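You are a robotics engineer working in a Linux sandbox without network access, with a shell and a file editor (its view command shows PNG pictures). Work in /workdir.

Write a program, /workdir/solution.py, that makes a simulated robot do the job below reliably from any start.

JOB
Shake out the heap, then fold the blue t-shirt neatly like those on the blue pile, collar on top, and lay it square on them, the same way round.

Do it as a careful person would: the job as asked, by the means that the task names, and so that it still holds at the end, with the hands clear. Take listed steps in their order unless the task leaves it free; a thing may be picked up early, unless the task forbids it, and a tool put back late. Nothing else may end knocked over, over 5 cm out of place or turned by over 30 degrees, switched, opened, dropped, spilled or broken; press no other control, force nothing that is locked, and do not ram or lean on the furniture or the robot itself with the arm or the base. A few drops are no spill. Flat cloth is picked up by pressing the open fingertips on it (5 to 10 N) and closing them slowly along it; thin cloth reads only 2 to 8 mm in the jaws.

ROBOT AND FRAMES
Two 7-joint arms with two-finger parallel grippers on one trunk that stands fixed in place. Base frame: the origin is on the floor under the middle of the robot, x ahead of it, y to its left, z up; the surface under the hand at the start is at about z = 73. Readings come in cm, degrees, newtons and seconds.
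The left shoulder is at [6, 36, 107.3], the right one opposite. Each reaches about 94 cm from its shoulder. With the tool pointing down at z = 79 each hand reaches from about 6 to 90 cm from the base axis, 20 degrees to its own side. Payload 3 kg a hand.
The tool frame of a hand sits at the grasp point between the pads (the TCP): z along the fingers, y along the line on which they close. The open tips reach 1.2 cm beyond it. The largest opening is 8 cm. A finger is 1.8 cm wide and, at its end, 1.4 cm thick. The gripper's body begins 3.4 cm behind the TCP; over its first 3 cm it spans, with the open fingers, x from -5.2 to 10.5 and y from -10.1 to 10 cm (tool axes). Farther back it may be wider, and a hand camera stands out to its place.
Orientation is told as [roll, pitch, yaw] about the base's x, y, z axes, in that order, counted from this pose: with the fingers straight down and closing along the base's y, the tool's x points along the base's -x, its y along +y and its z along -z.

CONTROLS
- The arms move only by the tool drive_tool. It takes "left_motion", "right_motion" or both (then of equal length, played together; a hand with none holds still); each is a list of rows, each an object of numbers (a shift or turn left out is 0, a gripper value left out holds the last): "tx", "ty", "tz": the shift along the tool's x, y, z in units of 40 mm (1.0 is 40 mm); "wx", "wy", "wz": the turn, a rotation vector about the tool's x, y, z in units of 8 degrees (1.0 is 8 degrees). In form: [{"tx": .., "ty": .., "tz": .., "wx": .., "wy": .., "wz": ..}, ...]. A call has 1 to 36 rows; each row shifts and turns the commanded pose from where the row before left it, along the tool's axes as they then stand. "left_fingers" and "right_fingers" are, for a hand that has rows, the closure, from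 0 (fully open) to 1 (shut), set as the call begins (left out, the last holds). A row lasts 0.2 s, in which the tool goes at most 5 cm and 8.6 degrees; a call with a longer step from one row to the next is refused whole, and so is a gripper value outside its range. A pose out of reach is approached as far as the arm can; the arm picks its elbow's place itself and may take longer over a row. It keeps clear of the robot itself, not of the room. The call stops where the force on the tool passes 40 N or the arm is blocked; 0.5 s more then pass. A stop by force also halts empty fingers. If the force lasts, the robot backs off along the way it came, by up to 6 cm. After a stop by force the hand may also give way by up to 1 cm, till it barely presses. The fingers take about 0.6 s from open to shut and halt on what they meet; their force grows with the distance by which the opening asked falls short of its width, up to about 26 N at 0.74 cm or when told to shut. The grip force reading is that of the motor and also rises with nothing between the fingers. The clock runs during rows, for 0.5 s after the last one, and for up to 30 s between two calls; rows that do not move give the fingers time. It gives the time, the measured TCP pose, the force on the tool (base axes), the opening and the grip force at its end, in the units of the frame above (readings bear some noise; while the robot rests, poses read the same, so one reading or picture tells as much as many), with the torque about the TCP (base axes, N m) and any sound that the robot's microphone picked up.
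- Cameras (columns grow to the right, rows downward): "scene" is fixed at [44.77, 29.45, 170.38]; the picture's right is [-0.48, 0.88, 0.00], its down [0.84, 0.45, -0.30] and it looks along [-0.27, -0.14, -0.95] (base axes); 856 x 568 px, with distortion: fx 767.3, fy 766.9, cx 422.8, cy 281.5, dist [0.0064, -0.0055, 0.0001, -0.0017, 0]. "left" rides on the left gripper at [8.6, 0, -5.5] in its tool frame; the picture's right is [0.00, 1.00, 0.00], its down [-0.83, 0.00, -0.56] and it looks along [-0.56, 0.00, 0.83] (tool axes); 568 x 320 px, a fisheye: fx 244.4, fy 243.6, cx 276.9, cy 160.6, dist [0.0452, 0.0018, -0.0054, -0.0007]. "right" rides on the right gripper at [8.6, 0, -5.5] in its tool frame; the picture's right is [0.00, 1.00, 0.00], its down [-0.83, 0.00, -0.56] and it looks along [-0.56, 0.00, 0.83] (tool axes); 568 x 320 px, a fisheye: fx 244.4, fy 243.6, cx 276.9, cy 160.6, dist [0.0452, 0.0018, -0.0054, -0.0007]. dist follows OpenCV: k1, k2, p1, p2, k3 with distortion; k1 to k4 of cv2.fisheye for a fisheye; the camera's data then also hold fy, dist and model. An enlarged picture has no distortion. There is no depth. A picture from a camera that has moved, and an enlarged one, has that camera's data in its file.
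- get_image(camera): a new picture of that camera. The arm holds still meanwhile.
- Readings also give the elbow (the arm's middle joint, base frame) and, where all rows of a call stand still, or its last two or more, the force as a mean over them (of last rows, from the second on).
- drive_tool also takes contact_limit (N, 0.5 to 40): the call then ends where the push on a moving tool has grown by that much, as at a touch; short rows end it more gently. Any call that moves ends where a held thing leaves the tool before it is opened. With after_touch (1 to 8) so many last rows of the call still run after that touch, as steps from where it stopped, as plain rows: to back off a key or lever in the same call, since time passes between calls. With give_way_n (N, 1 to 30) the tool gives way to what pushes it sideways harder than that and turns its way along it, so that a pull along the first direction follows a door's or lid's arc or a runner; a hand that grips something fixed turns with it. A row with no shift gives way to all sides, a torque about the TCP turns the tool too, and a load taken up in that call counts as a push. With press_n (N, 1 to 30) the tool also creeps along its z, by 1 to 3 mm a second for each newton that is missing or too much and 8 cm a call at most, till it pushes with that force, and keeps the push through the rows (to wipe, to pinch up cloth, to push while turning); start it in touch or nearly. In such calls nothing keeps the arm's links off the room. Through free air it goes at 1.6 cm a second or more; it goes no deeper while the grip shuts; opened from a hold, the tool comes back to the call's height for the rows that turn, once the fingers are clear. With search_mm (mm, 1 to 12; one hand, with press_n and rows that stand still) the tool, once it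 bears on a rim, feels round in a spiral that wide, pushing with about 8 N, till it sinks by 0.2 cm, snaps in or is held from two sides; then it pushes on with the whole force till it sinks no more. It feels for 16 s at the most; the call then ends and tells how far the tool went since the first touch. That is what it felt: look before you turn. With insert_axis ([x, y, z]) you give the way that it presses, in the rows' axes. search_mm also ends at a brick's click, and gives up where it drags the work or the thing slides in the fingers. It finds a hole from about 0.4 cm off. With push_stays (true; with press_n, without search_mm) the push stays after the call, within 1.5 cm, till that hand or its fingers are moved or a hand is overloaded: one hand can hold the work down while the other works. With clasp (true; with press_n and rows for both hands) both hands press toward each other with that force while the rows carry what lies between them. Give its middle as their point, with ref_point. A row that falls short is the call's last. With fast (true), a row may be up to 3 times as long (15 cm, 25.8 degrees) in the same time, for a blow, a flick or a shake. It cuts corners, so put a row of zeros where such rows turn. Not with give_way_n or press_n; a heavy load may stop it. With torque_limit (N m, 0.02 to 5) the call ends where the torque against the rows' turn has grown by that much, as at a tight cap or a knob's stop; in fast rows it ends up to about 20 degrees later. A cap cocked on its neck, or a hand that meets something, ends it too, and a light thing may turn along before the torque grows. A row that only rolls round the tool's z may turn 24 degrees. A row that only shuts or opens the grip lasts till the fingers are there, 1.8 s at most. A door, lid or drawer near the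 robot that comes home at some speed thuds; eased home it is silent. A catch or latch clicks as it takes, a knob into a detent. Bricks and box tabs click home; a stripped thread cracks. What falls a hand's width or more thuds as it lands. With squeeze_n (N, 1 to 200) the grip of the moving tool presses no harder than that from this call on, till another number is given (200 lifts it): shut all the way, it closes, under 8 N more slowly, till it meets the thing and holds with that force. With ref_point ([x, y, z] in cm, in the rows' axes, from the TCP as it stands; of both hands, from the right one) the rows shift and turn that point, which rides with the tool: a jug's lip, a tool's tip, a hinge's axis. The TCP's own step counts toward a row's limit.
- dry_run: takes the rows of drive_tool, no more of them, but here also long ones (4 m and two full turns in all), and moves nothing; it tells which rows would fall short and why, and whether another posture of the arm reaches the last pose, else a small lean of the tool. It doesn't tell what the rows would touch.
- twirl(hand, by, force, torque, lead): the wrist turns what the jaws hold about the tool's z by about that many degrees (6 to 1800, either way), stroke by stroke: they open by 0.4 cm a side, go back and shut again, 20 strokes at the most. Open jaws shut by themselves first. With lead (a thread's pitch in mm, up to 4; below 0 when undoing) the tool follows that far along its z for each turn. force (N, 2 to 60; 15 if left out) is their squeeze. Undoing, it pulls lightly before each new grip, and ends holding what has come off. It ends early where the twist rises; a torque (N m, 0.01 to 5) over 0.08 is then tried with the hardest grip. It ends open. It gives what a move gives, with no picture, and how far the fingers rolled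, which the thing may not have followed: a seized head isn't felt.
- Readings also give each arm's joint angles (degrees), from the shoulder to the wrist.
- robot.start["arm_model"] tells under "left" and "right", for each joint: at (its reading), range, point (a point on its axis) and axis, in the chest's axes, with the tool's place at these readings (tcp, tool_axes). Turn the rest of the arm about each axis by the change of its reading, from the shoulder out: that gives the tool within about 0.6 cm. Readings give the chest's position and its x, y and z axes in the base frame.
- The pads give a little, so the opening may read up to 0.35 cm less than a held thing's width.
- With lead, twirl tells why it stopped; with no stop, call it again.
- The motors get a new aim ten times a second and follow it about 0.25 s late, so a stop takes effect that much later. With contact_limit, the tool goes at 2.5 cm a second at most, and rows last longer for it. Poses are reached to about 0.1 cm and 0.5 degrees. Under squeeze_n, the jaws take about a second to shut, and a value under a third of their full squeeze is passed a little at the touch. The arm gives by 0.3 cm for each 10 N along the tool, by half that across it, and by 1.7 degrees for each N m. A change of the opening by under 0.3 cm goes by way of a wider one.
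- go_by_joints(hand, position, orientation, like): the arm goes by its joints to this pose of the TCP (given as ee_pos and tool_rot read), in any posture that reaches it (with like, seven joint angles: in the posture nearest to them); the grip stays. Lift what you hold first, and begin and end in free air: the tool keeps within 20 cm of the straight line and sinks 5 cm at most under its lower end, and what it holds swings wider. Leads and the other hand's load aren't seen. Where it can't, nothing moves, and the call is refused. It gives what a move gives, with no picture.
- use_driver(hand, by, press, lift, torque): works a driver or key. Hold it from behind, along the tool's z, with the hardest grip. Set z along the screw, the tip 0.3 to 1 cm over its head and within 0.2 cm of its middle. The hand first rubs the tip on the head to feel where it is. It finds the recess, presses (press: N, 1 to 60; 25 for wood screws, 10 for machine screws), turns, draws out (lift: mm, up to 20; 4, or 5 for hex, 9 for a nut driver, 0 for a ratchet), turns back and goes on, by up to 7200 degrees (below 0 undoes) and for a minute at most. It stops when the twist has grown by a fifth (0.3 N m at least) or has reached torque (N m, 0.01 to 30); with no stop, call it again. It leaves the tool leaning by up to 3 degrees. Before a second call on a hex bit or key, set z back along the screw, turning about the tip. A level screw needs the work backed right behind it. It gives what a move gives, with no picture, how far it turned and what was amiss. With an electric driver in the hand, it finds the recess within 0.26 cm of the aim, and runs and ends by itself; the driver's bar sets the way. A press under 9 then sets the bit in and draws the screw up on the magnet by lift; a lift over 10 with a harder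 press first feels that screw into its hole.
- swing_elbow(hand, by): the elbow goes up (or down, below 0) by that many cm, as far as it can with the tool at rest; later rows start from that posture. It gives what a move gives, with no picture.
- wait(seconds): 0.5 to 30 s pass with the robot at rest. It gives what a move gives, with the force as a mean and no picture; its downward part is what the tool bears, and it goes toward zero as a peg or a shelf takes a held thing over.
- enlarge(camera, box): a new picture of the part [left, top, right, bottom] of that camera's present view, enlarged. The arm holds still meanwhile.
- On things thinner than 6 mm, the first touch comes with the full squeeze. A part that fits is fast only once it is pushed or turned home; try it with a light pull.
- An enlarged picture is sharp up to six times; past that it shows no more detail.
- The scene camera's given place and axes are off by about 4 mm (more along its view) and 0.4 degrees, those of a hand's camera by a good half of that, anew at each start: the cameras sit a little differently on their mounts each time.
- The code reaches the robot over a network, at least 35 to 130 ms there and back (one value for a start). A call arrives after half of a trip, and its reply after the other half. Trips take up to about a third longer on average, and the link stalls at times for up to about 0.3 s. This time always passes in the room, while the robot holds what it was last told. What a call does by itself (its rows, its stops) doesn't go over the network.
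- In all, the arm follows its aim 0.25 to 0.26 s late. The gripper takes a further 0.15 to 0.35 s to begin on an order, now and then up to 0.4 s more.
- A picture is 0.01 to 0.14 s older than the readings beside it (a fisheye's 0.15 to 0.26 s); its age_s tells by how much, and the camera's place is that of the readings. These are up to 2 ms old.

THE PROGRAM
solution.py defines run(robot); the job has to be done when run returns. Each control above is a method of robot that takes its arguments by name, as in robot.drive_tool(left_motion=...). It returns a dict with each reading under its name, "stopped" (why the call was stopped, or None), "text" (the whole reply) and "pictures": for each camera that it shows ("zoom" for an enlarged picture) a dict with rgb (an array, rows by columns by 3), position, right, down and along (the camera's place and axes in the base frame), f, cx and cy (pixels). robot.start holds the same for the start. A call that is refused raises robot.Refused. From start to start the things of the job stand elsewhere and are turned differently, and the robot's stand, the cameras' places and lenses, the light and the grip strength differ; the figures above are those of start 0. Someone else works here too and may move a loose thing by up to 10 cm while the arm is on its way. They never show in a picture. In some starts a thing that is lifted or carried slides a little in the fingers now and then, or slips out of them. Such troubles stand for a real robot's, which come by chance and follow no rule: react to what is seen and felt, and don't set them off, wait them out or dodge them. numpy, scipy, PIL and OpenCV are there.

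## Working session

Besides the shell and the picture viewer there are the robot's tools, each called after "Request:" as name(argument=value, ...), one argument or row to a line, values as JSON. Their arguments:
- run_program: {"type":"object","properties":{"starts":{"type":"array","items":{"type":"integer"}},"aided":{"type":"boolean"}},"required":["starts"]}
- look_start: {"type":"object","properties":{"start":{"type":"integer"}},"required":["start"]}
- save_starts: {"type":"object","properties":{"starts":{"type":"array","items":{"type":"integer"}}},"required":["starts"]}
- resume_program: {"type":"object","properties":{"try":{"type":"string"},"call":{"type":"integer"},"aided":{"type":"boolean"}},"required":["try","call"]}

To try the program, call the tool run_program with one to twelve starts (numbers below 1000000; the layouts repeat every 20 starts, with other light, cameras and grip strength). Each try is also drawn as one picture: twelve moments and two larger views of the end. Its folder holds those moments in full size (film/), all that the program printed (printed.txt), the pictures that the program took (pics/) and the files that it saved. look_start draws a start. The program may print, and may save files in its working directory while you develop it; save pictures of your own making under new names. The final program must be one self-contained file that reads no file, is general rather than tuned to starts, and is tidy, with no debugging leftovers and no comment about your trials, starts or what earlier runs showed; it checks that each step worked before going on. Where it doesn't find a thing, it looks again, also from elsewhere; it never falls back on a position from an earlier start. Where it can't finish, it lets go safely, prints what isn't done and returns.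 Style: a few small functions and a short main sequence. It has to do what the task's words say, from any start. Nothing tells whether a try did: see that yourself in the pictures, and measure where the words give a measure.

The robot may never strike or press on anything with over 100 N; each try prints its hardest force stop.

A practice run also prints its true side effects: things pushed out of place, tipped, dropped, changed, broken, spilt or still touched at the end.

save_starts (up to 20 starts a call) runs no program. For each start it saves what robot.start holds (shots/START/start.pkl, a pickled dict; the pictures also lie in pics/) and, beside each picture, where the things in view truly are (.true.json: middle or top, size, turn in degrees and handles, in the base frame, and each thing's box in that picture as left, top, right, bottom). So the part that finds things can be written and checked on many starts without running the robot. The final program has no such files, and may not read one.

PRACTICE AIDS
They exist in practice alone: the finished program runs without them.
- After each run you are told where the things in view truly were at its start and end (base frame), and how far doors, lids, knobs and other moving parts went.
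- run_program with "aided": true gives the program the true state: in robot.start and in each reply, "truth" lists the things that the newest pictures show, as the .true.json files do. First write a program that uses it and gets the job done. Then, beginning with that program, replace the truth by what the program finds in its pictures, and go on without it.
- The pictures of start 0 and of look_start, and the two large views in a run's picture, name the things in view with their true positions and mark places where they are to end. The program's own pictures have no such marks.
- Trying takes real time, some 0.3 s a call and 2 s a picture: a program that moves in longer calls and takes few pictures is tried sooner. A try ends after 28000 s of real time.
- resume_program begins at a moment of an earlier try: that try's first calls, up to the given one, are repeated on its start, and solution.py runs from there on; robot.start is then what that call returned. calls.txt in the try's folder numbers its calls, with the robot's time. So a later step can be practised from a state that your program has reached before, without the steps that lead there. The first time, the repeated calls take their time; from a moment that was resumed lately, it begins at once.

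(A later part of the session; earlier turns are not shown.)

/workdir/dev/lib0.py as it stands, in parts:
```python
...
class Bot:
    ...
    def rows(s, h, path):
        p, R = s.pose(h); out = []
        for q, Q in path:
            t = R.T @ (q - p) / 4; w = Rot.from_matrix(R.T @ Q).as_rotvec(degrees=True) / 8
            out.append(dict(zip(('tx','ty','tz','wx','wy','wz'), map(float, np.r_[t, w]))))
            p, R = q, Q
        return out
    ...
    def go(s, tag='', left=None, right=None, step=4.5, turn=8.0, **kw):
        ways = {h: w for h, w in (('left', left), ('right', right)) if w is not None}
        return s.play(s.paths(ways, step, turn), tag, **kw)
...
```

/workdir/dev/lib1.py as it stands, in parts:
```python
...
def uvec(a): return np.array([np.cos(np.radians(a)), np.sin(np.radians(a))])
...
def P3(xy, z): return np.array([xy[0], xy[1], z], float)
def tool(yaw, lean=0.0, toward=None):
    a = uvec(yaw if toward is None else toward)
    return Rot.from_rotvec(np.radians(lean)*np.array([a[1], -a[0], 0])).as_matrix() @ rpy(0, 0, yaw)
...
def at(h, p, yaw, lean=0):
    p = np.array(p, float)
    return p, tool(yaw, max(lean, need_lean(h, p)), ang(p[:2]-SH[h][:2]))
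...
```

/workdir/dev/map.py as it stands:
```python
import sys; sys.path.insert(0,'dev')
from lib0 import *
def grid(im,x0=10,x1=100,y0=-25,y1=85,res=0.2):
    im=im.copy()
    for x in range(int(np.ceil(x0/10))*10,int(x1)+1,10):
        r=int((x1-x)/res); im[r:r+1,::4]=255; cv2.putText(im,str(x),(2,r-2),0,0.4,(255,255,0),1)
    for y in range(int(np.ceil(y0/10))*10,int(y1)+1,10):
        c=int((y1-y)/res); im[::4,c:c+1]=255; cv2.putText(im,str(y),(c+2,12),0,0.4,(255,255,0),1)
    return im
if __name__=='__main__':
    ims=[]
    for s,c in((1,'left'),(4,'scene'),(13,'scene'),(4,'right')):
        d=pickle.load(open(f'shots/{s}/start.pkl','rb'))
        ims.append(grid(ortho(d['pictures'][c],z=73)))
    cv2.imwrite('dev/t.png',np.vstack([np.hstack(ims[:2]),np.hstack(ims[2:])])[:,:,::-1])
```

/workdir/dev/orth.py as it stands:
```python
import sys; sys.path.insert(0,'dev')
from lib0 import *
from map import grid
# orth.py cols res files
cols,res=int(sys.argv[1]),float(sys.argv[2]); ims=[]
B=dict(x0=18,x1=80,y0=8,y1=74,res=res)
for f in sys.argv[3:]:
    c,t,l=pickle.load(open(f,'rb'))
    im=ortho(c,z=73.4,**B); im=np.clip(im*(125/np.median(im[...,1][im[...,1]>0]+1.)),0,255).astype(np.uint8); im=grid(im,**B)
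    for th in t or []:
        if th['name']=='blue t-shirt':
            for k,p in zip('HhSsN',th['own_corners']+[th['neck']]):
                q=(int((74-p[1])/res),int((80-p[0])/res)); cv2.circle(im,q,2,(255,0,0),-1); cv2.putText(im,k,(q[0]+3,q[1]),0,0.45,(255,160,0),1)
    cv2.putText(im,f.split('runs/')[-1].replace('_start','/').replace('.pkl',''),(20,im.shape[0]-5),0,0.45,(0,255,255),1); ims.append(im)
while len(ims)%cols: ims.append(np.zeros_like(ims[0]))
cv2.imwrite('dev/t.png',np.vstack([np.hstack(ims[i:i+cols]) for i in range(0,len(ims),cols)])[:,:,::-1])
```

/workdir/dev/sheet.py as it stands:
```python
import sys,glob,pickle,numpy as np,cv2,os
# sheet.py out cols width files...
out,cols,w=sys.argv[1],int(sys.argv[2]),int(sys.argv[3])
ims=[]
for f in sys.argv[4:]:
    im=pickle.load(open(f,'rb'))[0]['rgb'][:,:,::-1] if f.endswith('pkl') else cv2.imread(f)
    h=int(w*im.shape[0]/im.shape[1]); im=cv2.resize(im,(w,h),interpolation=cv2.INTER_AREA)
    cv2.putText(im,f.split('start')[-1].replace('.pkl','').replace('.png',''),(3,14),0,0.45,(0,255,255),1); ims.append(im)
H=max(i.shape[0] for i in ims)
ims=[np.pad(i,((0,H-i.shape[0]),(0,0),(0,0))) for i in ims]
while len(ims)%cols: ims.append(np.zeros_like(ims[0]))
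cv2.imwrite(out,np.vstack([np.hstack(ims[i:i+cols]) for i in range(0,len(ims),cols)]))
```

```bash
cd /workdir; cut -c1-330 runs/011_start12/log.txt; echo; cut -c1-330 runs/012_start12/log.txt; ls runs/012_start12; python dev/sheet.py dev/t.png 3 520 runs/012_start12/p*.pkl
```

```text
{'name': 'folded blue t-shirt', 'centre': [50.6, 1.2, 76.1], 'size': [18.9, 22.9, 2.1], 'yaw': -88.0, 'tilt': 0, 'foot_top_z': [75.1, 77.2]}
[to] 4r 262.1s |l [36.9,52.3,83.8] [0,0,-110] F[-0.6,0.2,0.2] w4.98 |r [32.5,36.3,84.9] [0,-6,70] F[0.2,-0.3,0.3] w5.01 right hand out of reach, approached as far as the arm can: row 15 (row 15: the arm would meet the other arm; short by 2.5 cm and 2.0 degrees)
[press] 5r 263.3s |l [36.9,52.4,83.5] [0,0,-110] F[0.1,-0.8,0.0] w4.98 |r [32.5,36.4,84.5] [0,-6,70] F[0.3,0.0,-0.2] w5.01
[close] 7r 265.3s |l [36.9,52.4,83.2] [0,0,-110] F[0.4,-0.1,0.1] w0.02 |r [32.5,36.4,83.9] [0,-6,70] F[-0.1,-0.6,0.8] w0.0
[lift] 11r 268.5s |l [56.7,45.5,119.7] [0,0,-110] F[0.5,0.2,0.0] w0.02 |r [51.5,31.4,120.2] [-7,-27,72] F[0.1,0.4,-1.7] w0.0
   truth 1 scene [[68.8, 37.5, 74.8], [66.7, 27.7, 73.8], [43.3, 40.6, 74.5], [43.9, 46.6, 75.1]] [31.5, 46.6, 73.2] 0.49
[carry] 18r 273.1s |l [64.3,8.9,120.5] [0,0,-88] F[0.4,0.2,-0.5] w0.02 |r [64.9,-5.2,119.8] [0,0,92] F[-0.6,-0.4,-0.2] w0.0
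   truth 2 scene [[68.8, 37.5, 74.8], [66.7, 27.7, 73.8], [43.3, 40.6, 74.5], [43.9, 46.6, 75.1]] [31.5, 46.6, 73.2] 0.49
   truth 3 left [[68.8, 37.5, 74.8], [66.7, 27.7, 73.8], [43.3, 40.6, 74.5], [43.9, 46.6, 75.1]] [31.5, 46.6, 73.2] 0.49
   truth 4 right [[68.8, 37.5, 74.8], [66.7, 27.7, 73.8], [43.3, 40.6, 74.5], [43.9, 46.6, 75.1]] [31.5, 46.6, 73.2] 0.49
[lay] 25r 277.2s |l [38.3,8.2,97.7] [0,0,-88] F[0.7,-0.2,0.5] w0.02 |r [39.0,-6.6,98.0] [0,0,92] F[-0.1,-0.8,-0.2] w0.0
   truth 5 scene [[68.8, 37.5, 74.8], [66.7, 27.7, 73.8], [43.3, 40.6, 74.5], [43.9, 46.6, 75.1]] [31.5, 46.6, 73.2] 0.49
   truth 6 left [[68.8, 37.5, 74.8], [66.7, 27.7, 73.8], [43.3, 40.6, 74.5], [43.9, 46.6, 75.1]] [31.5, 46.6, 73.2] 0.49
   truth 7 right [[68.8, 37.5, 74.8], [66.7, 27.7, 73.8], [43.3, 40.6, 74.5], [43.9, 46.6, 75.1]] [31.5, 46.6, 73.2] 0.49
[lay] 34r 281.2s |l [58.8,8.5,80.7] [0,0,-88] F[0.7,0.1,-0.1] w0.02 |r [59.3,-5.8,80.2] [0,0,92] F[-0.7,-0.3,0.6] w0.0
[open] 35r 282.4s |l [58.8,8.5,80.7] [0,0,-88] F[-0.2,0.5,0.4] w3.21 |r [59.3,-5.8,80.2] [0,0,92] F[0.4,1.0,-0.7] w3.23
[up] 36r 283.8s |l [59.9,9.5,90.0] [0,0,-88] F[1.0,0.1,-0.5] w3.21 |r [60.4,-6.4,90.3] [0,0,92] F[-0.3,0.2,-1.6] w3.23
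[away] 38r 286.6s |l [52.7,0.9,102.7] [0,34,-60] F[1.2,1.6,0.0] w3.21 |r [45.4,-22.7,91.7] [0,-31,75] F[-0.9,0.0,1.2] w3.23
   truth 8 left [[68.8, 37.5, 74.8], [66.7, 27.7, 73.8], [43.3, 40.6, 74.5], [43.9, 46.6, 75.1]] [31.5, 46.6, 73.2] 0.49
   truth 9 right [[68.8, 37.5, 74.8], [66.7, 27.7, 73.8], [43.3, 40.6, 74.5], [43.9, 46.6, 75.1]] [31.5, 46.6, 73.2] 0.49

{'name': 'folded blue t-shirt', 'centre': [50.6, 1.2, 76.1], 'size': [18.9, 22.9, 2.1], 'yaw': -88.0, 'tilt': 0, 'foot_top_z': [75.1, 77.2]}
[to] 5r 283.2s |l [69.4,28.6,84.1] [0,0,-128] F[-0.4,0.0,0.3] w4.99 |r [60.9,17.9,84.3] [0,0,52] F[-0.1,-0.2,0.4] w5.01 right hand out of reach, approached as far as the arm can: row 17 (row 17: the arm would meet the other arm; short by 0.7 cm and 1.0 degrees)
[press] 7r 284.4s |l [69.4,28.7,83.6] [0,0,-128] F[0.1,-0.8,0.0] w4.99 |r [60.9,17.9,83.9] [0,-1,53] F[-0.6,-0.7,-0.1] w5.01
[close] 9r 286.6s |l [69.5,28.7,83.0] [0,0,-128] F[0.7,0.5,0.0] w0.02 |r [60.9,17.9,83.4] [0,-1,53] F[-0.4,-0.5,-0.3] w0.0
[fold] 14r 291.0s |l [43.4,48.9,76.2] [0,0,-128] F[0.5,0.7,-0.1] w0.02 |r [35.4,38.6,76.5] [3,-10,52] F[-0.1,0.5,0.6] w0.0
[open] 25r 292.4s |l [43.4,48.9,76.2] [0,0,-128] F[0.7,-0.1,-0.3] w3.2 |r [35.4,38.6,76.4] [3,-10,52] F[0.1,0.4,-0.2] w3.17
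[up] 36r 294.6s |l [42.5,50.2,81.5] [0,0,-128] F[0.0,0.9,0.3] w3.2 |r [33.9,39.3,84.1] [3,-7,52] F[-0.2,0.3,0.1] w3.17 left hand out of reach, approached as far as the arm can: row 3 (row 3: the arm would meet the other arm; short by 2.6 cm and 0.0 degrees)
[view] 39r 298.6s |l [54.2,38.1,114.7] [0,34,0] F[0.6,1.7,-0.6] w7.99 |r [40.6,-6.1,101.8] [0,-38,75] F[0.0,0.0,-0.4] w3.17
   truth 1 left [[69.6, 25.7, 75.1], [64.6, 19.0, 74.8], [46.4, 38.0, 74.6], [48.2, 43.8, 75.2]] [35.9, 46.6, 73.2] 0.49
[to] 48r 304.3s |l [55.9,40.3,76.7] [0,0,-128] F[-0.1,-0.6,-0.1] w5.51 |r [46.7,28.8,76.8] [0,0,52] F[0.8,0.1,-0.8] w5.48
[press] 53r 305.5s |l [55.9,40.3,76.4] [0,0,-128] F[0.2,0.3,0.1] w5.51 |r [46.7,28.8,76.4] [0,0,52] F[0.5,0.2,0.1] w5.48
[close] 92r 311.7s |l [55.8,40.2,74.9] [0,0,-128] F[-0.6,0.4,3.2] w0.34 |r [46.8,28.8,74.7] [0,0,52] F[-0.3,-0.1,3.5] w0.0
[lift] 108r 314.5s |l [46.5,47.5,101.8] [0,0,-128] F[-0.2,-0.1,-0.8] w0.22 |r [37.6,35.7,102.0] [2,-6,52] F[0.4,-0.7,0.6] w0.0
[carry] 130r 318.7s |l [68.5,9.0,101.9] [0,0,-88] F[0.1,-0.1,0.0] w0.22 |r [68.9,-5.1,102.0] [0,0,92] F[0.3,1.3,-0.4] w0.0
   truth 2 scene [[73.0, 7.8, 80.5], [75.2, 12.2, 74.1], [67.9, 8.8, 75.8], [63.5, 5.1, 88.9]] [62.2, 8.5, 79.2] 0.12
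   truth 3 left [[72.7, 7.8, 80.4], [75.1, 12.0, 74.1], [67.8, 8.8, 75.9], [63.1, 5.3, 89.1]] [62.0, 9.0, 79.2] 0.12
   truth 4 right [[72.7, 7.5, 80.5], [75.1, 12.0, 74.1], [67.8, 8.7, 75.9], [63.1, 5.3, 89.1]] [61.9, 8.7, 79.3] 0.12
[lay] 159r 323.1s |l [40.5,8.1,79.5] [0,0,-88] F[1.3,-0.4,2.2] w0.22 |r [40.9,-6.5,79.3] [0,0,92] F[-0.3,0.3,0.0] w0.0
[open] 170r 324.4s |l [40.4,8.0,79.4] [0,0,-88] F[-1.0,0.3,-0.1] w3.21 |r [41.0,-6.5,79.3] [0,0,92] F[0.2,0.0,-0.2] w3.2
[up] 177r 325.8s |l [38.2,8.7,89.9] [0,0,-88] F[0.4,1.3,-0.1] w3.21 |r [39.0,-7.4,90.2] [0,0,92] F[-0.5,0.2,-1.1] w3.2
[away] 180r 328.4s |l [52.5,0.9,102.7] [0,34,-60] F[-0.2,0.1,-0.6] w3.21 |r [45.0,-22.5,91.5] [0,-31,75] F[0.3,-0.1,0.4] w3.2
   truth 5 left [[60.6, 12.5, 80.2], [67.7, 17.7, 75.4], [62.7, 11.4, 76.8], [53.8, 5.9, 77.4]] [60.8, 10.2, 75.7] 0.22
   truth 6 right [[60.6, 12.5, 80.2], [67.7, 17.7, 75.4], [62.7, 11.4, 76.8], [53.8, 5.9, 77.4]] [60.8, 10.2, 75.7] 0.22
calls.txt
film
film.png
log.txt
p01_half_left.pkl
p02_hang_scene.pkl
p03_hang_left.pkl
p04_hang_right.pkl
p05_end_left.pkl
p06_end_right.pkl
pics
printed.txt
solution.py
```

View /workdir/dev/t.png

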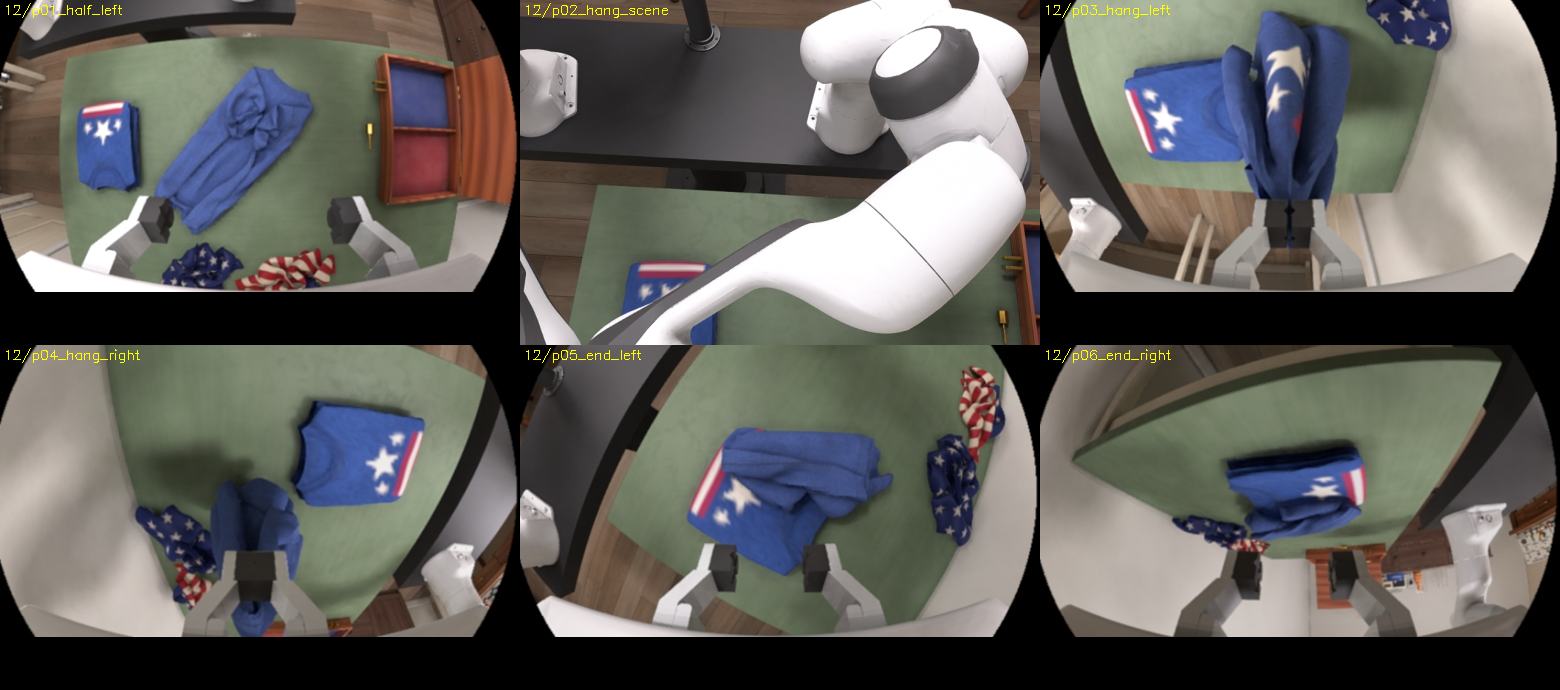

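View /workdir/runs/012_start12/film.png

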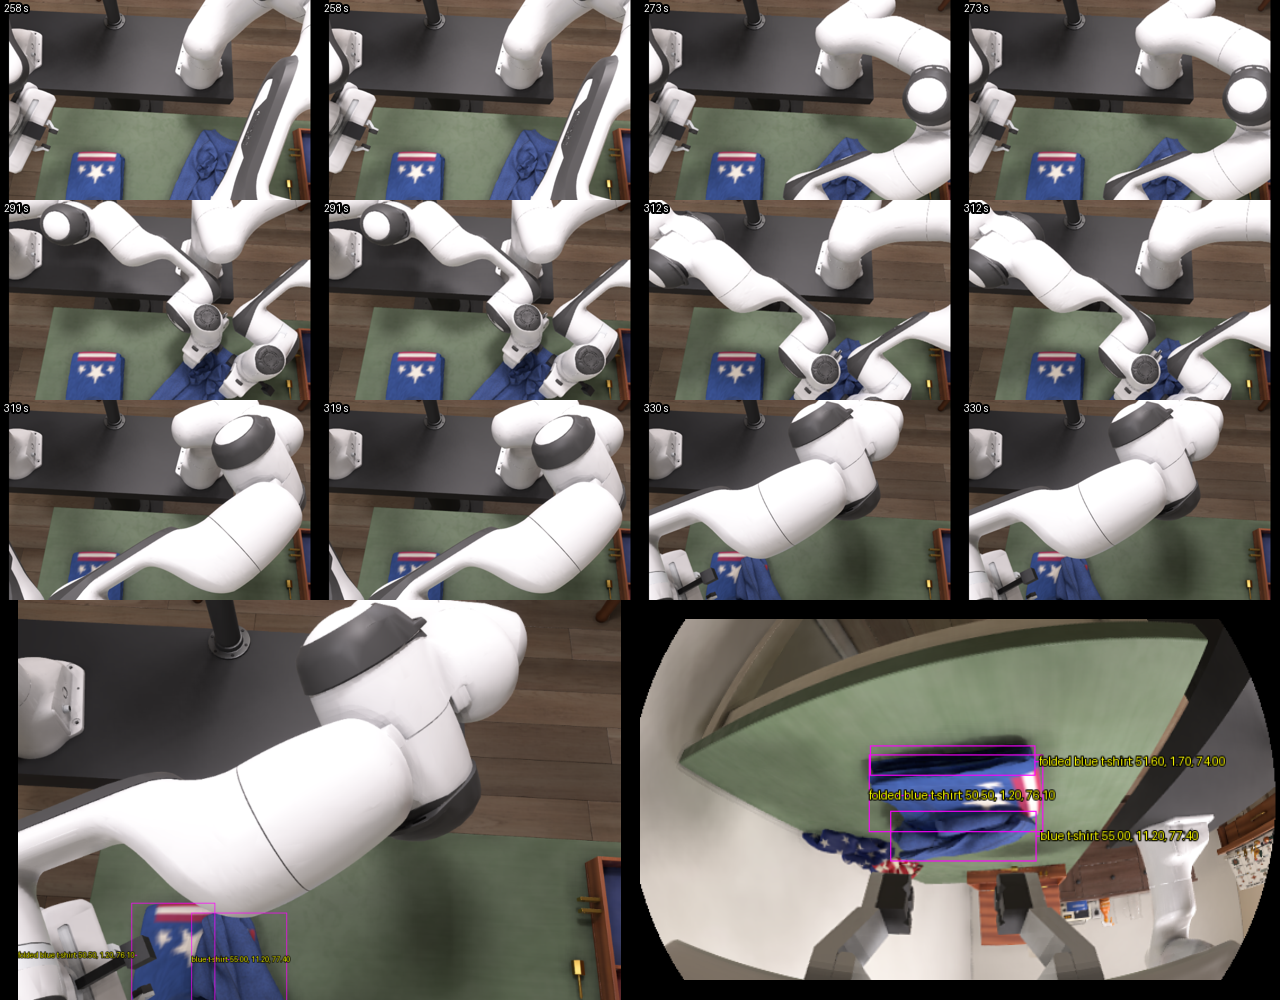

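```bash
cd /workdir; ls runs/007_start12/*.pkl runs/006_start12/*.pkl runs/008_start12/*.pkl; python dev/orth.py 3 0.14 $(ls runs/005_start12/*laid*left.pkl runs/006_start12/*left.pkl runs/007_start12/*left.pkl | head -9); cat dev/e5.py dev/e6.py; grep -rn "dry_run" dev/*.py | head
```

```text
runs/006_start12/p01_two_left.pkl
runs/006_start12/p02_two_scene.pkl
runs/006_start12/p03_flat_left.pkl
runs/006_start12/zoom.pkl
runs/007_start12/p01_two_left.pkl
runs/007_start12/p02_flat_left.pkl
runs/007_start12/p03_two_left.pkl
runs/007_start12/p04_flat_left.pkl
runs/008_start12/p01_f1_left.pkl
runs/008_start12/p02_f2_left.pkl
runs/008_start12/p03_f4_left.pkl
def run(robot):
    b = Bot(robot)
    take(b, {'right': ((54.5, 31.3), 55), 'left': ((34.5, 65), -60)})
    ax = -18; a = uvec(ax); u = uvec(ax+90); c = np.array([31., 42.])
    def both(s, z, w=20.5, sh=0):
        m = c+a*s-u*sh
        return at('left', P3(m+u*w, z), ax-90), at('right', P3(m-u*w, z), ax+90)
    def two(tag, ws, **kw): b.go(tag, left=[x[0] for x in ws], right=[x[1] for x in ws], **kw)
    two('lift', [both(15, 95, 19), both(30, 122)])
    shake(b, ['left', 'right'], 8, 1)
    b.pic('left', 'two'); b.pic('scene', 'two')
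    two('lay', [both(42, 116), both(40, 111), both(30, 104), both(8, 83), both(0, 75.5)], step=3.5)
    b.still(['left', 'right'], 2, 'open', left_fingers=0.55, right_fingers=0.55)
    two('up', [both(-1, 86)])
    overview(b, 'flat', True)
    r = robot.enlarge(camera='left', box=[130, 10, 430, 310]); pickle.dump((r['pictures']['zoom'], r.get('truth'), None), open('zoom.pkl', 'wb'))
    print({k: v for k, v in r['pictures']['zoom'].items() if k != 'rgb'}, r['pictures']['zoom']['rgb'].shape)
def run(robot):
    b = Bot(robot)
    H, h, S, s, N = truth(b)[:, :2]
    u = unit(H-h); a = np.array([u[1], -u[0]]); ax = ang(a)
    take(b, {'right': (h+u*1.6-a*1.2, ax+90), 'left': (H-u*1.6-a*1.2, ax-90)})
    w = np.linalg.norm(b.pose('left')[0]-b.pose('right')[0])/2; say('w', w)
    F = frame((27, 44), -18)
    two(b, 'lift', [F(25, 95, w), F(14, 121, w)])
    shake(b, ['left', 'right'], 8, 1)
    b.pic('left', 'two')
    two(b, 'lay', [F(0, 118, w), F(0, 114, w), F(8, 109, w), F(38, 80, w), F(42, 75.3, w)], step=3.5)
    b.still(['left', 'right'], 2, 'open', left_fingers=0.55, right_fingers=0.55)
    two(b, 'up', [F(42, 86, w)])
    overview(b, 'flat')
    H, h, S, s, N = truth(b)[:, :2]
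    u = unit(H-h); a = np.array([u[1], -u[0]]); ax = ang(a)
    take(b, {'right': (N-u*11+a*3, ax+90), 'left': (N+u*11+a*3, ax-90)})
    w = np.linalg.norm(b.pose('left')[0]-b.pose('right')[0])/2; say('w', w)
    two(b, 'lift', [F(10, 95, w), F(25, 121, w)])
    shake(b, ['left', 'right'], 8, 1)
    b.pic('left', 'two')
    two(b, 'lay', [F(44, 116, w, 3), F(44, 112, w, 3), F(36, 107, w, 3), F(6, 80, w), F(2, 75.3, w)], step=3.5)
    b.still(['left', 'right'], 2, 'open', left_fingers=0.55, right_fingers=0.55)
    two(b, 'up', [F(2, 86, w)])
    overview(b, 'flat')
```

View /workdir/dev/t.png

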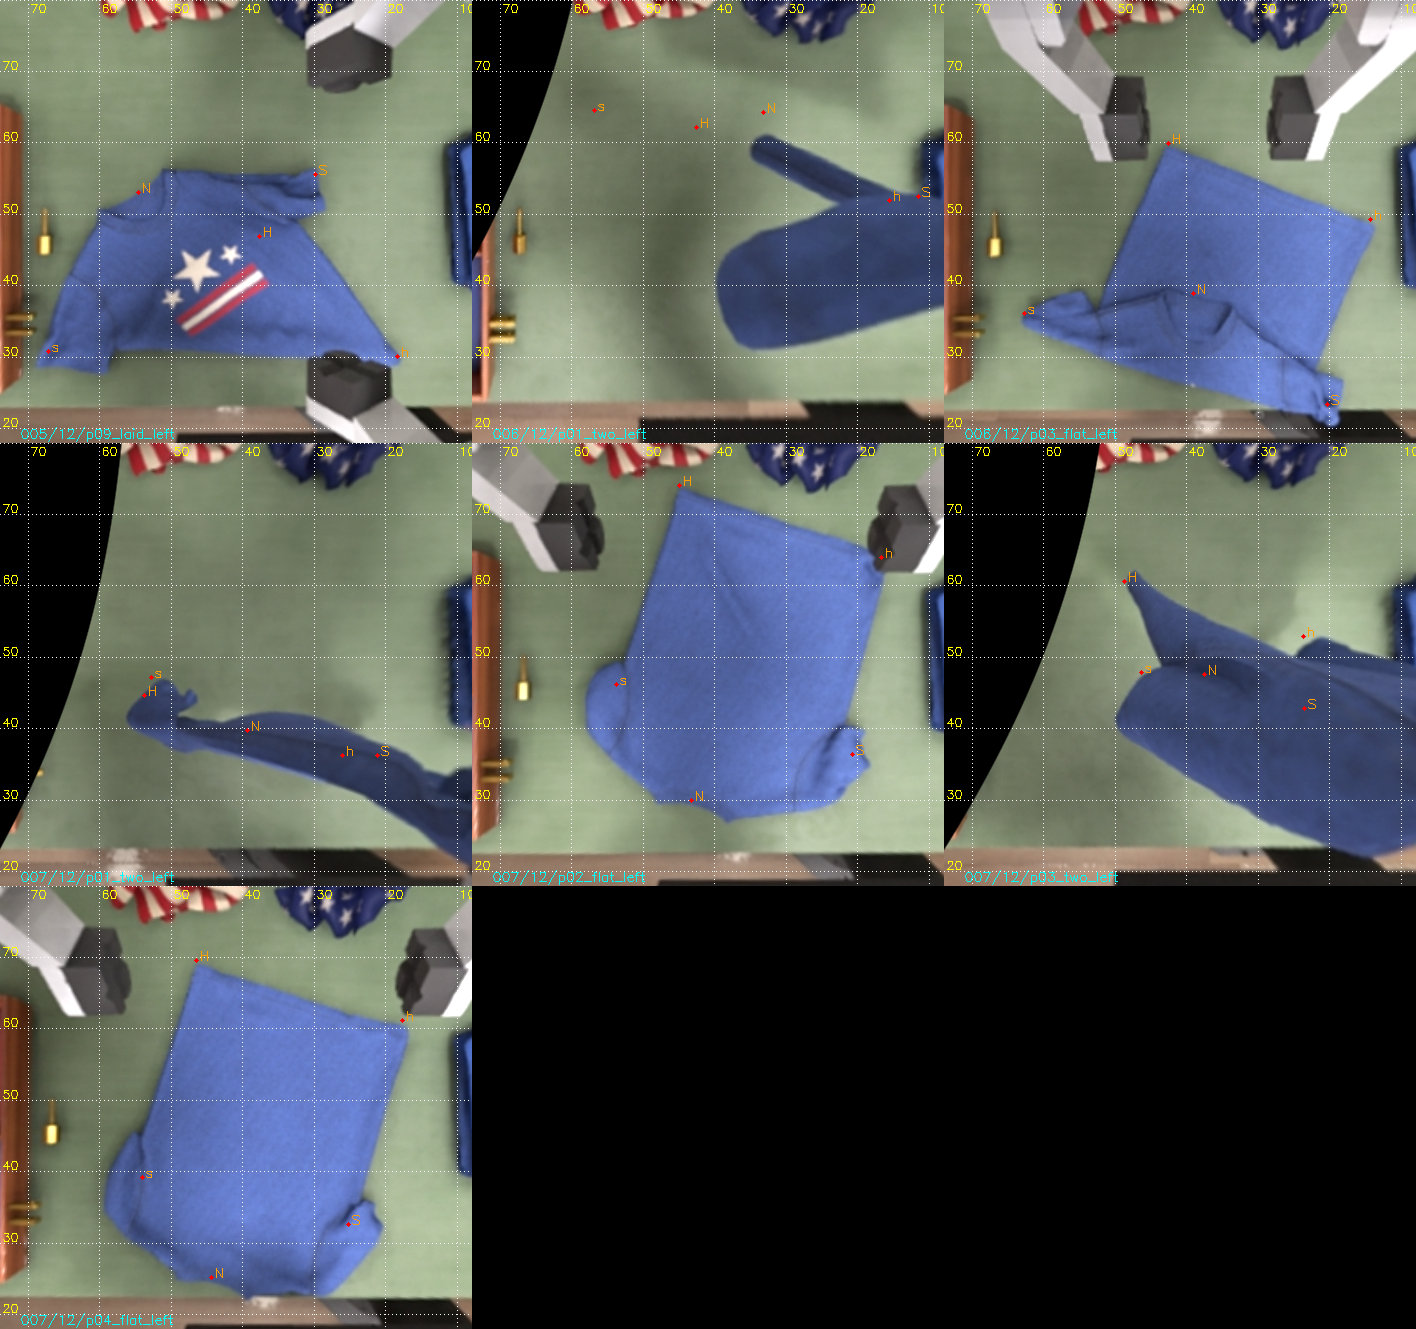

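```bash
cd /workdir; cat > dev/e11.py <<'E'
def lean_out(h, p, phi, lean):
    yaw = phi if h == 'right' else phi-180
    return np.array(p, float), tool(yaw, lean, phi if h == 'right' else phi+180)
def dry(b, ways):
    r = b.r.dry_run(**{h+'_motion': b.rows(h, w) for h, w in ways.items()})
    return r['text']
def run(robot):
    b = Bot(robot)
    b.go('neutral', left=[at('left', (48, 42, 100), -80)], right=[at('right', (48, 8, 100), 100)])
    out = []; t0 = time.time()
    for sep, lean in ((14.6, 0), (14.6, 12)):
        for c in [(x, y) for x in (34, 40, 46, 52) for y in (24, 31, 38)]+[(32, 0), (40, 0), (66, 0), (60, 24)]:
            for phi in (50, 70, 90, 110, 130, 150, 170, 185):
                u = uvec(phi); c = np.array(c, float)
                ways = {h: [lean_out(h, P3(c+s*u*(sep/2+4), 95), phi, lean), lean_out(h, P3(c+s*u*sep/2, 84), phi, lean), lean_out(h, P3(c+s*u*sep/2, 75), phi, lean)] for h, s in (('left', 1), ('right', -1))}
                out.append((sep, lean, tuple(c), phi, dry(b, ways)))
    for sep in (30,):
        for p in [(28, 20), (28, 30), (28, 38), (36, 20), (36, 30), (36, 37), (44, 20), (44, 30), (52, 20), (52, 29), (61, 20)]:
            for phi in (-20, 0, 20, 40, 60, 80, 100, 120, 140, 160, 180, 200):
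                u = uvec(phi); q = p+u*sep
                if not (24 < q[0] < 76 and 10 < q[1] < 70): continue
                ways = {h: [lean_out(h, P3(c, 95), phi, 0), lean_out(h, P3(c, 84), phi, 0), lean_out(h, P3(c, 75), phi, 0)] for h, c in (('left', q), ('right', p))}
                out.append((sep, 0, p, phi, dry(b, ways)))
    pickle.dump(out, open('dry.pkl', 'wb')); print(len(out), time.time()-t0); print(out[0]); print(out[20])
    pickle.dump(robot.start['arm_model'], open('arm.pkl', 'wb'))
E
cat dev/lib0.py dev/lib1.py dev/e11.py > solution.py
```

```text
(no output)
```

Request:
run_program(
  starts=[0],
  aided=true,
)

```text
start 0: the program ran to its end; ended at 20 s after 327 calls; force stops 0; side effects: none; picture: runs/013_start0/film.png
truly, at the start (base frame, cm): blue t-shirt middle [35.0, 26.0, 76.5], its own corners (two of the hem, then the upper outer ends) [[34.3, 21.8, 73.1], [32.3, 26.9, 73.2], [34.3, 37.0, 73.2], [40.7, 22.2, 73.1]], the middle of its top edge [34.8, 28.0, 79.5], 18% lying open; folded blue t-shirt middle [45.0, -0.4, 76.1], turned -70.0 degrees; folded blue t-shirt middle [45.8, 0.6, 74.0], turned -73.0 degrees; brass hasp pin middle [48.1, 67.0, 73.9], turned -90.0 degrees; cedar flag case middle [46.0, 81.8, 75.5], turned -90.0 degrees; blue star banner middle [82.9, 24.8, 75.1], its own corners [[81.7, 33.5, 73.1], [74.0, 24.7, 73.9], [91.1, 19.5, 73.1], [81.6, 32.8, 74.2]], 25% lying open
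truly, at the end (base frame, cm): blue t-shirt middle [35.0, 26.0, 76.5], its own corners (two of the hem, then the upper outer ends) [[34.3, 21.8, 73.1], [32.3, 26.9, 73.2], [34.3, 37.0, 73.2], [40.7, 22.2, 73.1]], the middle of its top edge [34.8, 28.0, 79.5], 18% lying open; folded blue t-shirt middle [45.0, -0.4, 76.1], turned -70.0 degrees; folded blue t-shirt middle [45.8, 0.6, 74.0], turned -73.0 degrees; brass hasp pin middle [48.1, 67.0, 73.9], turned -90.0 degrees; red-striped flag middle [83.4, 48.3, 74.9], its own corners [[84.3, 60.1, 73.1], [76.6, 50.4, 73.1], [89.0, 34.4, 73.1], [90.2, 55.8, 74.3]], 24% lying open
326 194.45103120803833
(14.6, 0, (np.float64(34.0), np.float64(24.0)), 50, 'every row is in reach')
(14.6, 0, (np.float64(34.0), np.float64(38.0)), 130, "left hand would fall short: row 1, 2, 3 (row 1: the arm would meet the robot's body; short by 1.8 cm and 2.0 degrees; another posture of the arm reaches the last pose)")
```

```bash
cd /workdir; cat > dev/drymap.py <<'E'
import pickle,re,sys,collections
out=pickle.load(open(sys.argv[1],'rb'))
T=collections.OrderedDict()
for sep,lean,c,phi,t in out:
    if t.startswith('every'): s='ok'
    else:
        s=''
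        for h,rows,why,d in re.findall(r"(left|right) hand would fall short: row ([\d, ]+) \(row \d+: (.*?); short by ([\d.]+)",t):
            s+=h[0].upper()+rows.replace(', ','').strip()+('o' if 'other' in why else 'b' if 'body' in why else 'j' if 'joint' in why else 'r')+d
        s=s or t[:12]
    T.setdefault((sep,lean,tuple(int(x) for x in c)),{})[phi]=s
last=None
for k,v in T.items():
    ph=sorted({p for kk,vv in T.items() if kk[:2]==k[:2] for p in vv})
    if k[:2]!=last: print(k[:2],' '*5,*[f'{p:<12}' for p in ph]); last=k[:2]
    print(f'{str(k[2]):14}',*[f'{v.get(p,"-"):12}' for p in ph])
print({re.sub(r'[\d.]+','#',x) for *_,t in out for x in re.findall(r'\(row \d+: (.*?);',t)})
E
python dev/drymap.py runs/013_start0/dry.pkl; python -c "
import pickle,pprint;pprint.pprint(pickle.load(open('/workdir/runs/013_start0/arm.pkl','rb')),width=200,compact=True)"
```

```text
(14.6, 0)       50           70           90           110          130          150          170          185         
(34, 24)       ok           ok           L3j6.5       L123o0.8     L123j3.4     L123o7.0     L123b7.7     L123j5.9R3o3.5
(34, 31)       ok           L3b6.7       L3b7.0       L23b11.8     L123j2.7R2o9.5 L123j5.3R12o1.0 L123b7.5     L123o9.0R2o3.0
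(34, 38)       ok           L3o7.6       L3o7.9       L23b7.0      L123b1.8     L123b4.9     L123b6.8R123r2.1 L123b7.3R123r5.4
(40, 24)       ok           ok           ok           ok           L3j6.2       L2o3.1R2o3.1 L2o3.1R2o1.1 L2o2.1R2o2.1
(40, 31)       ok           ok           ok           ok           L3j6.2       L2o10.5R2o8.9 L12j1.0R2o9.9 L12o1.6R1o1.7
(40, 38)       ok           ok           ok           ok           L3b6.5       L23b10.5R123r0.8 L123b1.5R123r5.4 L123b2.0R123r8.4
(46, 24)       ok           ok           ok           ok           ok           ok           L2o5.0       L2o6.9R2o6.0
(46, 31)       ok           ok           ok           ok           ok           ok           L23o3.8R123r2.6 L2o9.5R123r5.2
(46, 38)       ok           ok           ok           ok           R23r6.8      R123r4.5     R123r8.7     R123r11.4   
(52, 24)       ok           ok           ok           ok           ok           ok           L2o8.9R12r1.1 L1o3.6R123o4.0
(52, 31)       ok           ok           ok           ok           ok           R123r2.6     R123r6.5     L12o1.6R123r8.9
(52, 38)       ok           ok           R3r6.8       R23r11.7     R123r4.1     R123r8.2     R123r12.1    R123r14.7   
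(32, 0)        ok           ok           ok           ok           ok           L2o3.1       L2o9.5       L12o12.6    
(40, 0)        ok           ok           ok           ok           ok           L2o5.0       L2o8.9       L23o1.9R2o1.1
(66, 0)        ok           ok           ok           ok           L2o1.1       L2o8.3       L2o9.9R2o6.9 L12o14.4R2o6.9
(60, 24)       ok           ok           ok           ok           ok           R123r3.7     L12o0.8R123r7.2 L1o5.4R123r9.3
(14.6, 12)       50           70           90           110          130          150          170          185         
(34, 24)       ok           ok           ok           L123j1.0     L123j5.4     L123j8.8     L123j11.0    L123j11.5   
(34, 31)       ok           ok           ok           L23o11.7     L123j4.1     L123j7.6     L123j9.9R2o10.8 L123j10.7R123o4.1
(34, 38)       ok           ok           ok           ok           L123o2.8R12o1.1 L123j6.2R2o11.7 L123j8.8R123o6.4 L123o9.9R123o10.6
(40, 24)       ok           ok           ok           ok           L2j11.8      L123j3.4     L123j5.1     L12j4.4     
(40, 31)       ok           ok           ok           ok           L2o5.4       L123j2.8     L123j4.9R1r0.8 L123j5.4R123r4.1
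(40, 38)       ok           ok           ok           ok           ok           L123j1.2R123r1.1 L123j4.0R123r6.6 L123o5.3R123r10.0
(46, 24)       ok           ok           ok           ok           ok           ok           ok           R12r2.2     
(46, 31)       ok           ok           ok           ok           ok           ok           R123r4.2     R123r7.3    
(46, 38)       ok           ok           ok           ok           R3r4.5       R123r4.8     R123r9.7     R123r12.8   
(52, 24)       ok           ok           ok           ok           ok           ok           R123r3.3     R123r5.9    
(52, 31)       ok           ok           ok           ok           ok           R123r3.3     R123r7.8     R123r10.6   
(52, 38)       ok           ok           ok           R3r5.5       R123r3.3     R123r8.4     R123r13.0    R123r16.0   
(32, 0)        ok           ok           ok           ok           ok           ok           ok           ok          
(40, 0)        ok           ok           ok           ok           ok           ok           ok           ok          
(66, 0)        ok           ok           ok           ok           ok           ok           R12r2.6      L12o4.0R123r4.7
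(60, 24)       ok           ok           ok           ok           ok           R123r4.7     R123r8.8     R123r11.2   
(30, 0)       -20          0            20           40           60           80           100          120          140          160          180         
(28, 20)       -            ok           ok           ok           ok           ok           -            -            -            -            -           
(28, 30)       L1o2.2R12o3.3 L2o9.9R1o1.7 ok           ok           ok           ok           -            -            -            -            -           
(28, 38)       L1o5.8R1o13.8 L1o0.7R1o5.2 ok           ok           ok           ok           -            -            -            -            -           
(36, 20)       -            ok           ok           ok           ok           ok           ok           -            -            -            -           
(36, 30)       L1o8.8       ok           ok           ok           ok           ok           ok           -            -            -            -           
(36, 37)       R1o12.8      ok           ok           ok           ok           ok           ok           -            -            -            -           
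(44, 20)       -            ok           ok           ok           ok           ok           ok           L23b10.9     -            -            -           
(44, 30)       R1o8.7       ok           ok           ok           ok           ok           ok           ok           -            -            -           
(52, 20)       -            -            -            ok           ok           ok           ok           ok           L123j0.6     -            -           
(52, 29)       -            -            -            ok           ok           ok           ok           ok           L3o6.9       -            -           
(61, 20)       -            -            -            -            -            ok           ok           ok           ok           ok           ok          
{'joint # at its end (# is at the shoulder)', "the arm would meet the robot's body", 'joint #, # at its end (# is at the shoulder)', 'the arm would meet the other arm', 'the arm is stretched'}
{'left': {'at': [-35.03, -26.71, 2.86, 155.3, 1.65, 51.4, -33.49],
          'axis': [[0.0, 0.0, -1.0], [-0.5739, 0.8189, 0.0], [0.3681, 0.258, -0.8933], [-0.5367, 0.8435, 0.0225], [-0.6517, -0.4312, 0.624], [-0.5519, 0.8339, 0.0], [0.0001, 0.0001, 1.0]],
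          'point': [[6.0, 36.0, 0.0], [6.0, 36.0, 0.0], [-5.63, 27.85, 28.23], [0.63, 31.73, 31.93], [30.08, 50.94, 14.41], [30.08, 50.94, 14.41], [37.42, 55.79, 3.71]],
          'range': [[-164.0, 164.0], [-99.0, 99.0], [-164.0, 164.0], [6.0, 174.0], [-164.0, 164.0], [-33.0, 179.0], [-209.0, 119.0]],
          'slides': [False, False, False, False, False, False, False],
          'tcp': [37.42, 55.79, -6.29],
          'tool_axes': [[-1.0, 0.0, 0.0001], [0.0, 1.0, -0.0001], [-0.0001, -0.0001, -1.0]]},
 'right': {'at': [40.33, 24.68, 3.29, 94.01, -1.56, 61.35, 44.06],
           'axis': [[0.0, 0.0, 1.0], [-0.6472, 0.7623, 0.0], [0.3183, 0.2702, 0.9087], [-0.6858, 0.7274, 0.0239], [0.6306, 0.6104, -0.4793], [-0.6955, 0.7185, 0.0], [0.0001, 0.0001, -1.0]],
           'point': [[6.0, -36.0, 0.0], [6.0, -36.0, 0.0], [16.06, -27.46, 28.71], [21.46, -22.26, 25.28], [48.67, 3.77, 14.11], [48.67, 3.77, 14.11], [54.99, 9.89, 3.41]],
           'range': [[-164.0, 164.0], [-99.0, 99.0], [-164.0, 164.0], [6.0, 174.0], [-164.0, 164.0], [-33.0, 179.0], [-209.0, 119.0]],
           'slides': [False, False, False, False, False, False, False],
           'tcp': [54.99, 9.89, -6.59],
           'tool_axes': [[-1.0, -0.0001, -0.0001], [-0.0001, 1.0, 0.0001], [0.0001, 0.0001, -1.0]]}}
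```

```bash
cd /workdir; python dev/orth.py 6 0.22 $(for s in 0 1 4 5 7 12; do ls runs/005_start$s/p01_heap_left.pkl; done) $(for s in 0 1 4 5 7 12; do ls runs/005_start$s/*line_left.pkl | head -1; done) $(for s in 0 1 4 5 7 12; do ls runs/005_start$s/*line_left.pkl | tail -1; done) $(for s in 0 1 4 5 7 12; do ls runs/005_start$s/*laid_left.pkl; done); for s in 0 1 4 5 7 12; do echo == $s; grep -E "close|hang|spread" runs/005_start$s/log.txt | cut -c1-200; done
```

```text
== 0
[close] 61r 10.6s |l [42.9,22.0,74.5] [0,0,-36] F[-0.3,-1.1,8.5] w0.73
hang 36.5
[close] 254r 33.6s |l [43.8,30.1,74.4] [0,0,-99] F[-2.4,-0.1,11.6] w0.4
hang 46.75
[close] 394r 54.9s |l [44.1,24.0,74.5] [0,0,-116] F[1.1,0.2,6.9] w0.44
hang 45.0
[close] 526r 70.1s |r [45.7,24.9,74.2] [0,0,64] F[-2.2,-2.5,3.7] w6.56 stopped in row 1 (right hand): the force on the tool passed its limit at 40 N (the readings are from after the stop); the command
[spread] 554r 73.8s |l [59.9,56.8,119.9] [0,0,-90] F[0.6,-0.2,-0.2] w0.42 |r [60.0,15.4,120.0] [-12,-11,91] F[0.0,-0.1,0.5] w6.55
== 1
[close] 82r 14.6s |l [37.2,19.3,74.5] [0,0,-64] F[0.2,0.2,7.2] w0.72
hang 41.5
[close] 250r 35.8s |l [45.7,21.9,74.4] [0,0,-106] F[0.5,0.5,6.7] w0.44
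hang 45.0
[close] 406r 57.9s |l [52.2,23.1,74.4] [0,0,-110] F[-0.7,0.7,6.0] w0.41
hang 41.25
[close] 577r 78.3s |r [49.2,30.5,74.6] [-2,-10,68] F[0.6,-0.6,6.8] w0.71
[spread] 605r 81.3s |l [60.0,54.2,120.2] [0,-1,-91] F[-0.7,-7.7,-0.6] w0.4 |r [60.0,18.0,119.4] [-13,-12,92] F[0.6,8.1,-0.2] w0.66
== 4
[close] 73r 12.0s |l [42.7,22.4,74.5] [0,0,-35] F[0.4,0.0,10.0] w0.79
hang 35.75
[close] 274r 33.2s |l [45.5,29.9,74.4] [0,0,-100] F[0.7,-0.8,4.1] w0.47
hang 46.0
[close] 401r 51.4s |l [51.7,24.6,74.2] [0,0,-82] F[-1.3,-2.4,3.2] w7.35 stopped in row 1 (left hand): the force on the tool passed its limit at 40 N (the readings are from after the stop); the command
hang 42.5
[close] 486r 71.8s |r [52.2,24.8,74.3] [-1,-1,97] F[-4.9,-1.8,7.3] w0.66
[spread] 511r 74.9s |l [59.9,55.4,120.0] [0,0,-90] F[0.6,0.2,1.0] w7.34 |r [59.9,16.4,119.7] [-13,-12,91] F[0.6,-0.3,-0.4] w0.64
== 5
[close] 56r 10.7s |l [40.7,18.7,74.4] [0,0,-62] F[-0.5,-0.8,8.6] w0.66
hang 39.25
[close] 225r 29.5s |l [49.0,25.1,74.3] [0,0,-100] F[-0.7,1.0,-0.1] w1.17 stopped in row 1 (left hand): the force on the tool passed its limit at 40 N (the readings are from after the stop); the comman
hang 46.0
[close] 368r 50.2s |l [41.7,22.8,74.4] [0,0,-112] F[0.2,0.3,2.3] w0.39
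hang 45.75
[close] 530r 70.7s |r [54.8,24.8,74.5] [-5,-5,98] F[-0.8,-0.6,6.5] w0.82
[spread] 560r 73.7s |l [60.1,56.6,120.2] [0,0,-90] F[-0.5,-1.9,-0.3] w0.41 |r [60.0,15.4,119.8] [-11,-10,91] F[-0.5,2.7,-0.5] w0.54
== 7
[close] 59r 11.0s |l [40.6,18.5,74.5] [0,0,-61] F[1.5,-0.1,5.7] w0.7
hang 38.75
[close] 223r 30.5s |l [46.3,25.5,74.2] [0,0,-105] F[-2.0,0.2,4.6] w0.37 stopped in row 1 (left hand): the force on the tool passed its limit at 40 N (the readings are from after the stop); the command
hang 49.5
[close] 355r 50.9s |l [46.7,23.8,74.2] [0,0,-107] F[-1.6,0.6,7.2] w0.32
hang 46.25
[close] 489r 66.5s |r [51.6,23.7,74.2] [0,0,101] F[-0.5,-2.5,7.1] w2.85 stopped in row 1 (right hand): the force on the tool passed its limit at 40 N (the readings are from after the stop); the comman
[spread] 514r 69.5s |l [59.9,57.0,119.9] [0,0,-90] F[-0.6,-1.5,-0.3] w0.32 |r [59.8,14.9,119.7] [-10,-10,90] F[0.7,1.8,-0.6] w0.39
== 12
[close] 57r 11.2s |l [39.4,19.8,74.6] [0,0,-73] F[-0.9,0.8,6.5] w0.77
hang 37.25
[close] 257r 35.3s |l [37.0,31.4,74.4] [0,0,-118] F[0.3,-2.0,13.0] w0.46
hang 50.25
[close] 386r 52.6s |r [40.8,23.6,74.2] [0,0,56] F[1.1,1.9,7.3] w0.39
[spread] 414r 55.9s |l [60.1,58.9,120.4] [0,0,-90] F[0.1,-1.3,0.2] w0.45 |r [60.0,12.5,119.3] [-9,-8,90] F[0.1,1.1,-1.8] w0.39
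```

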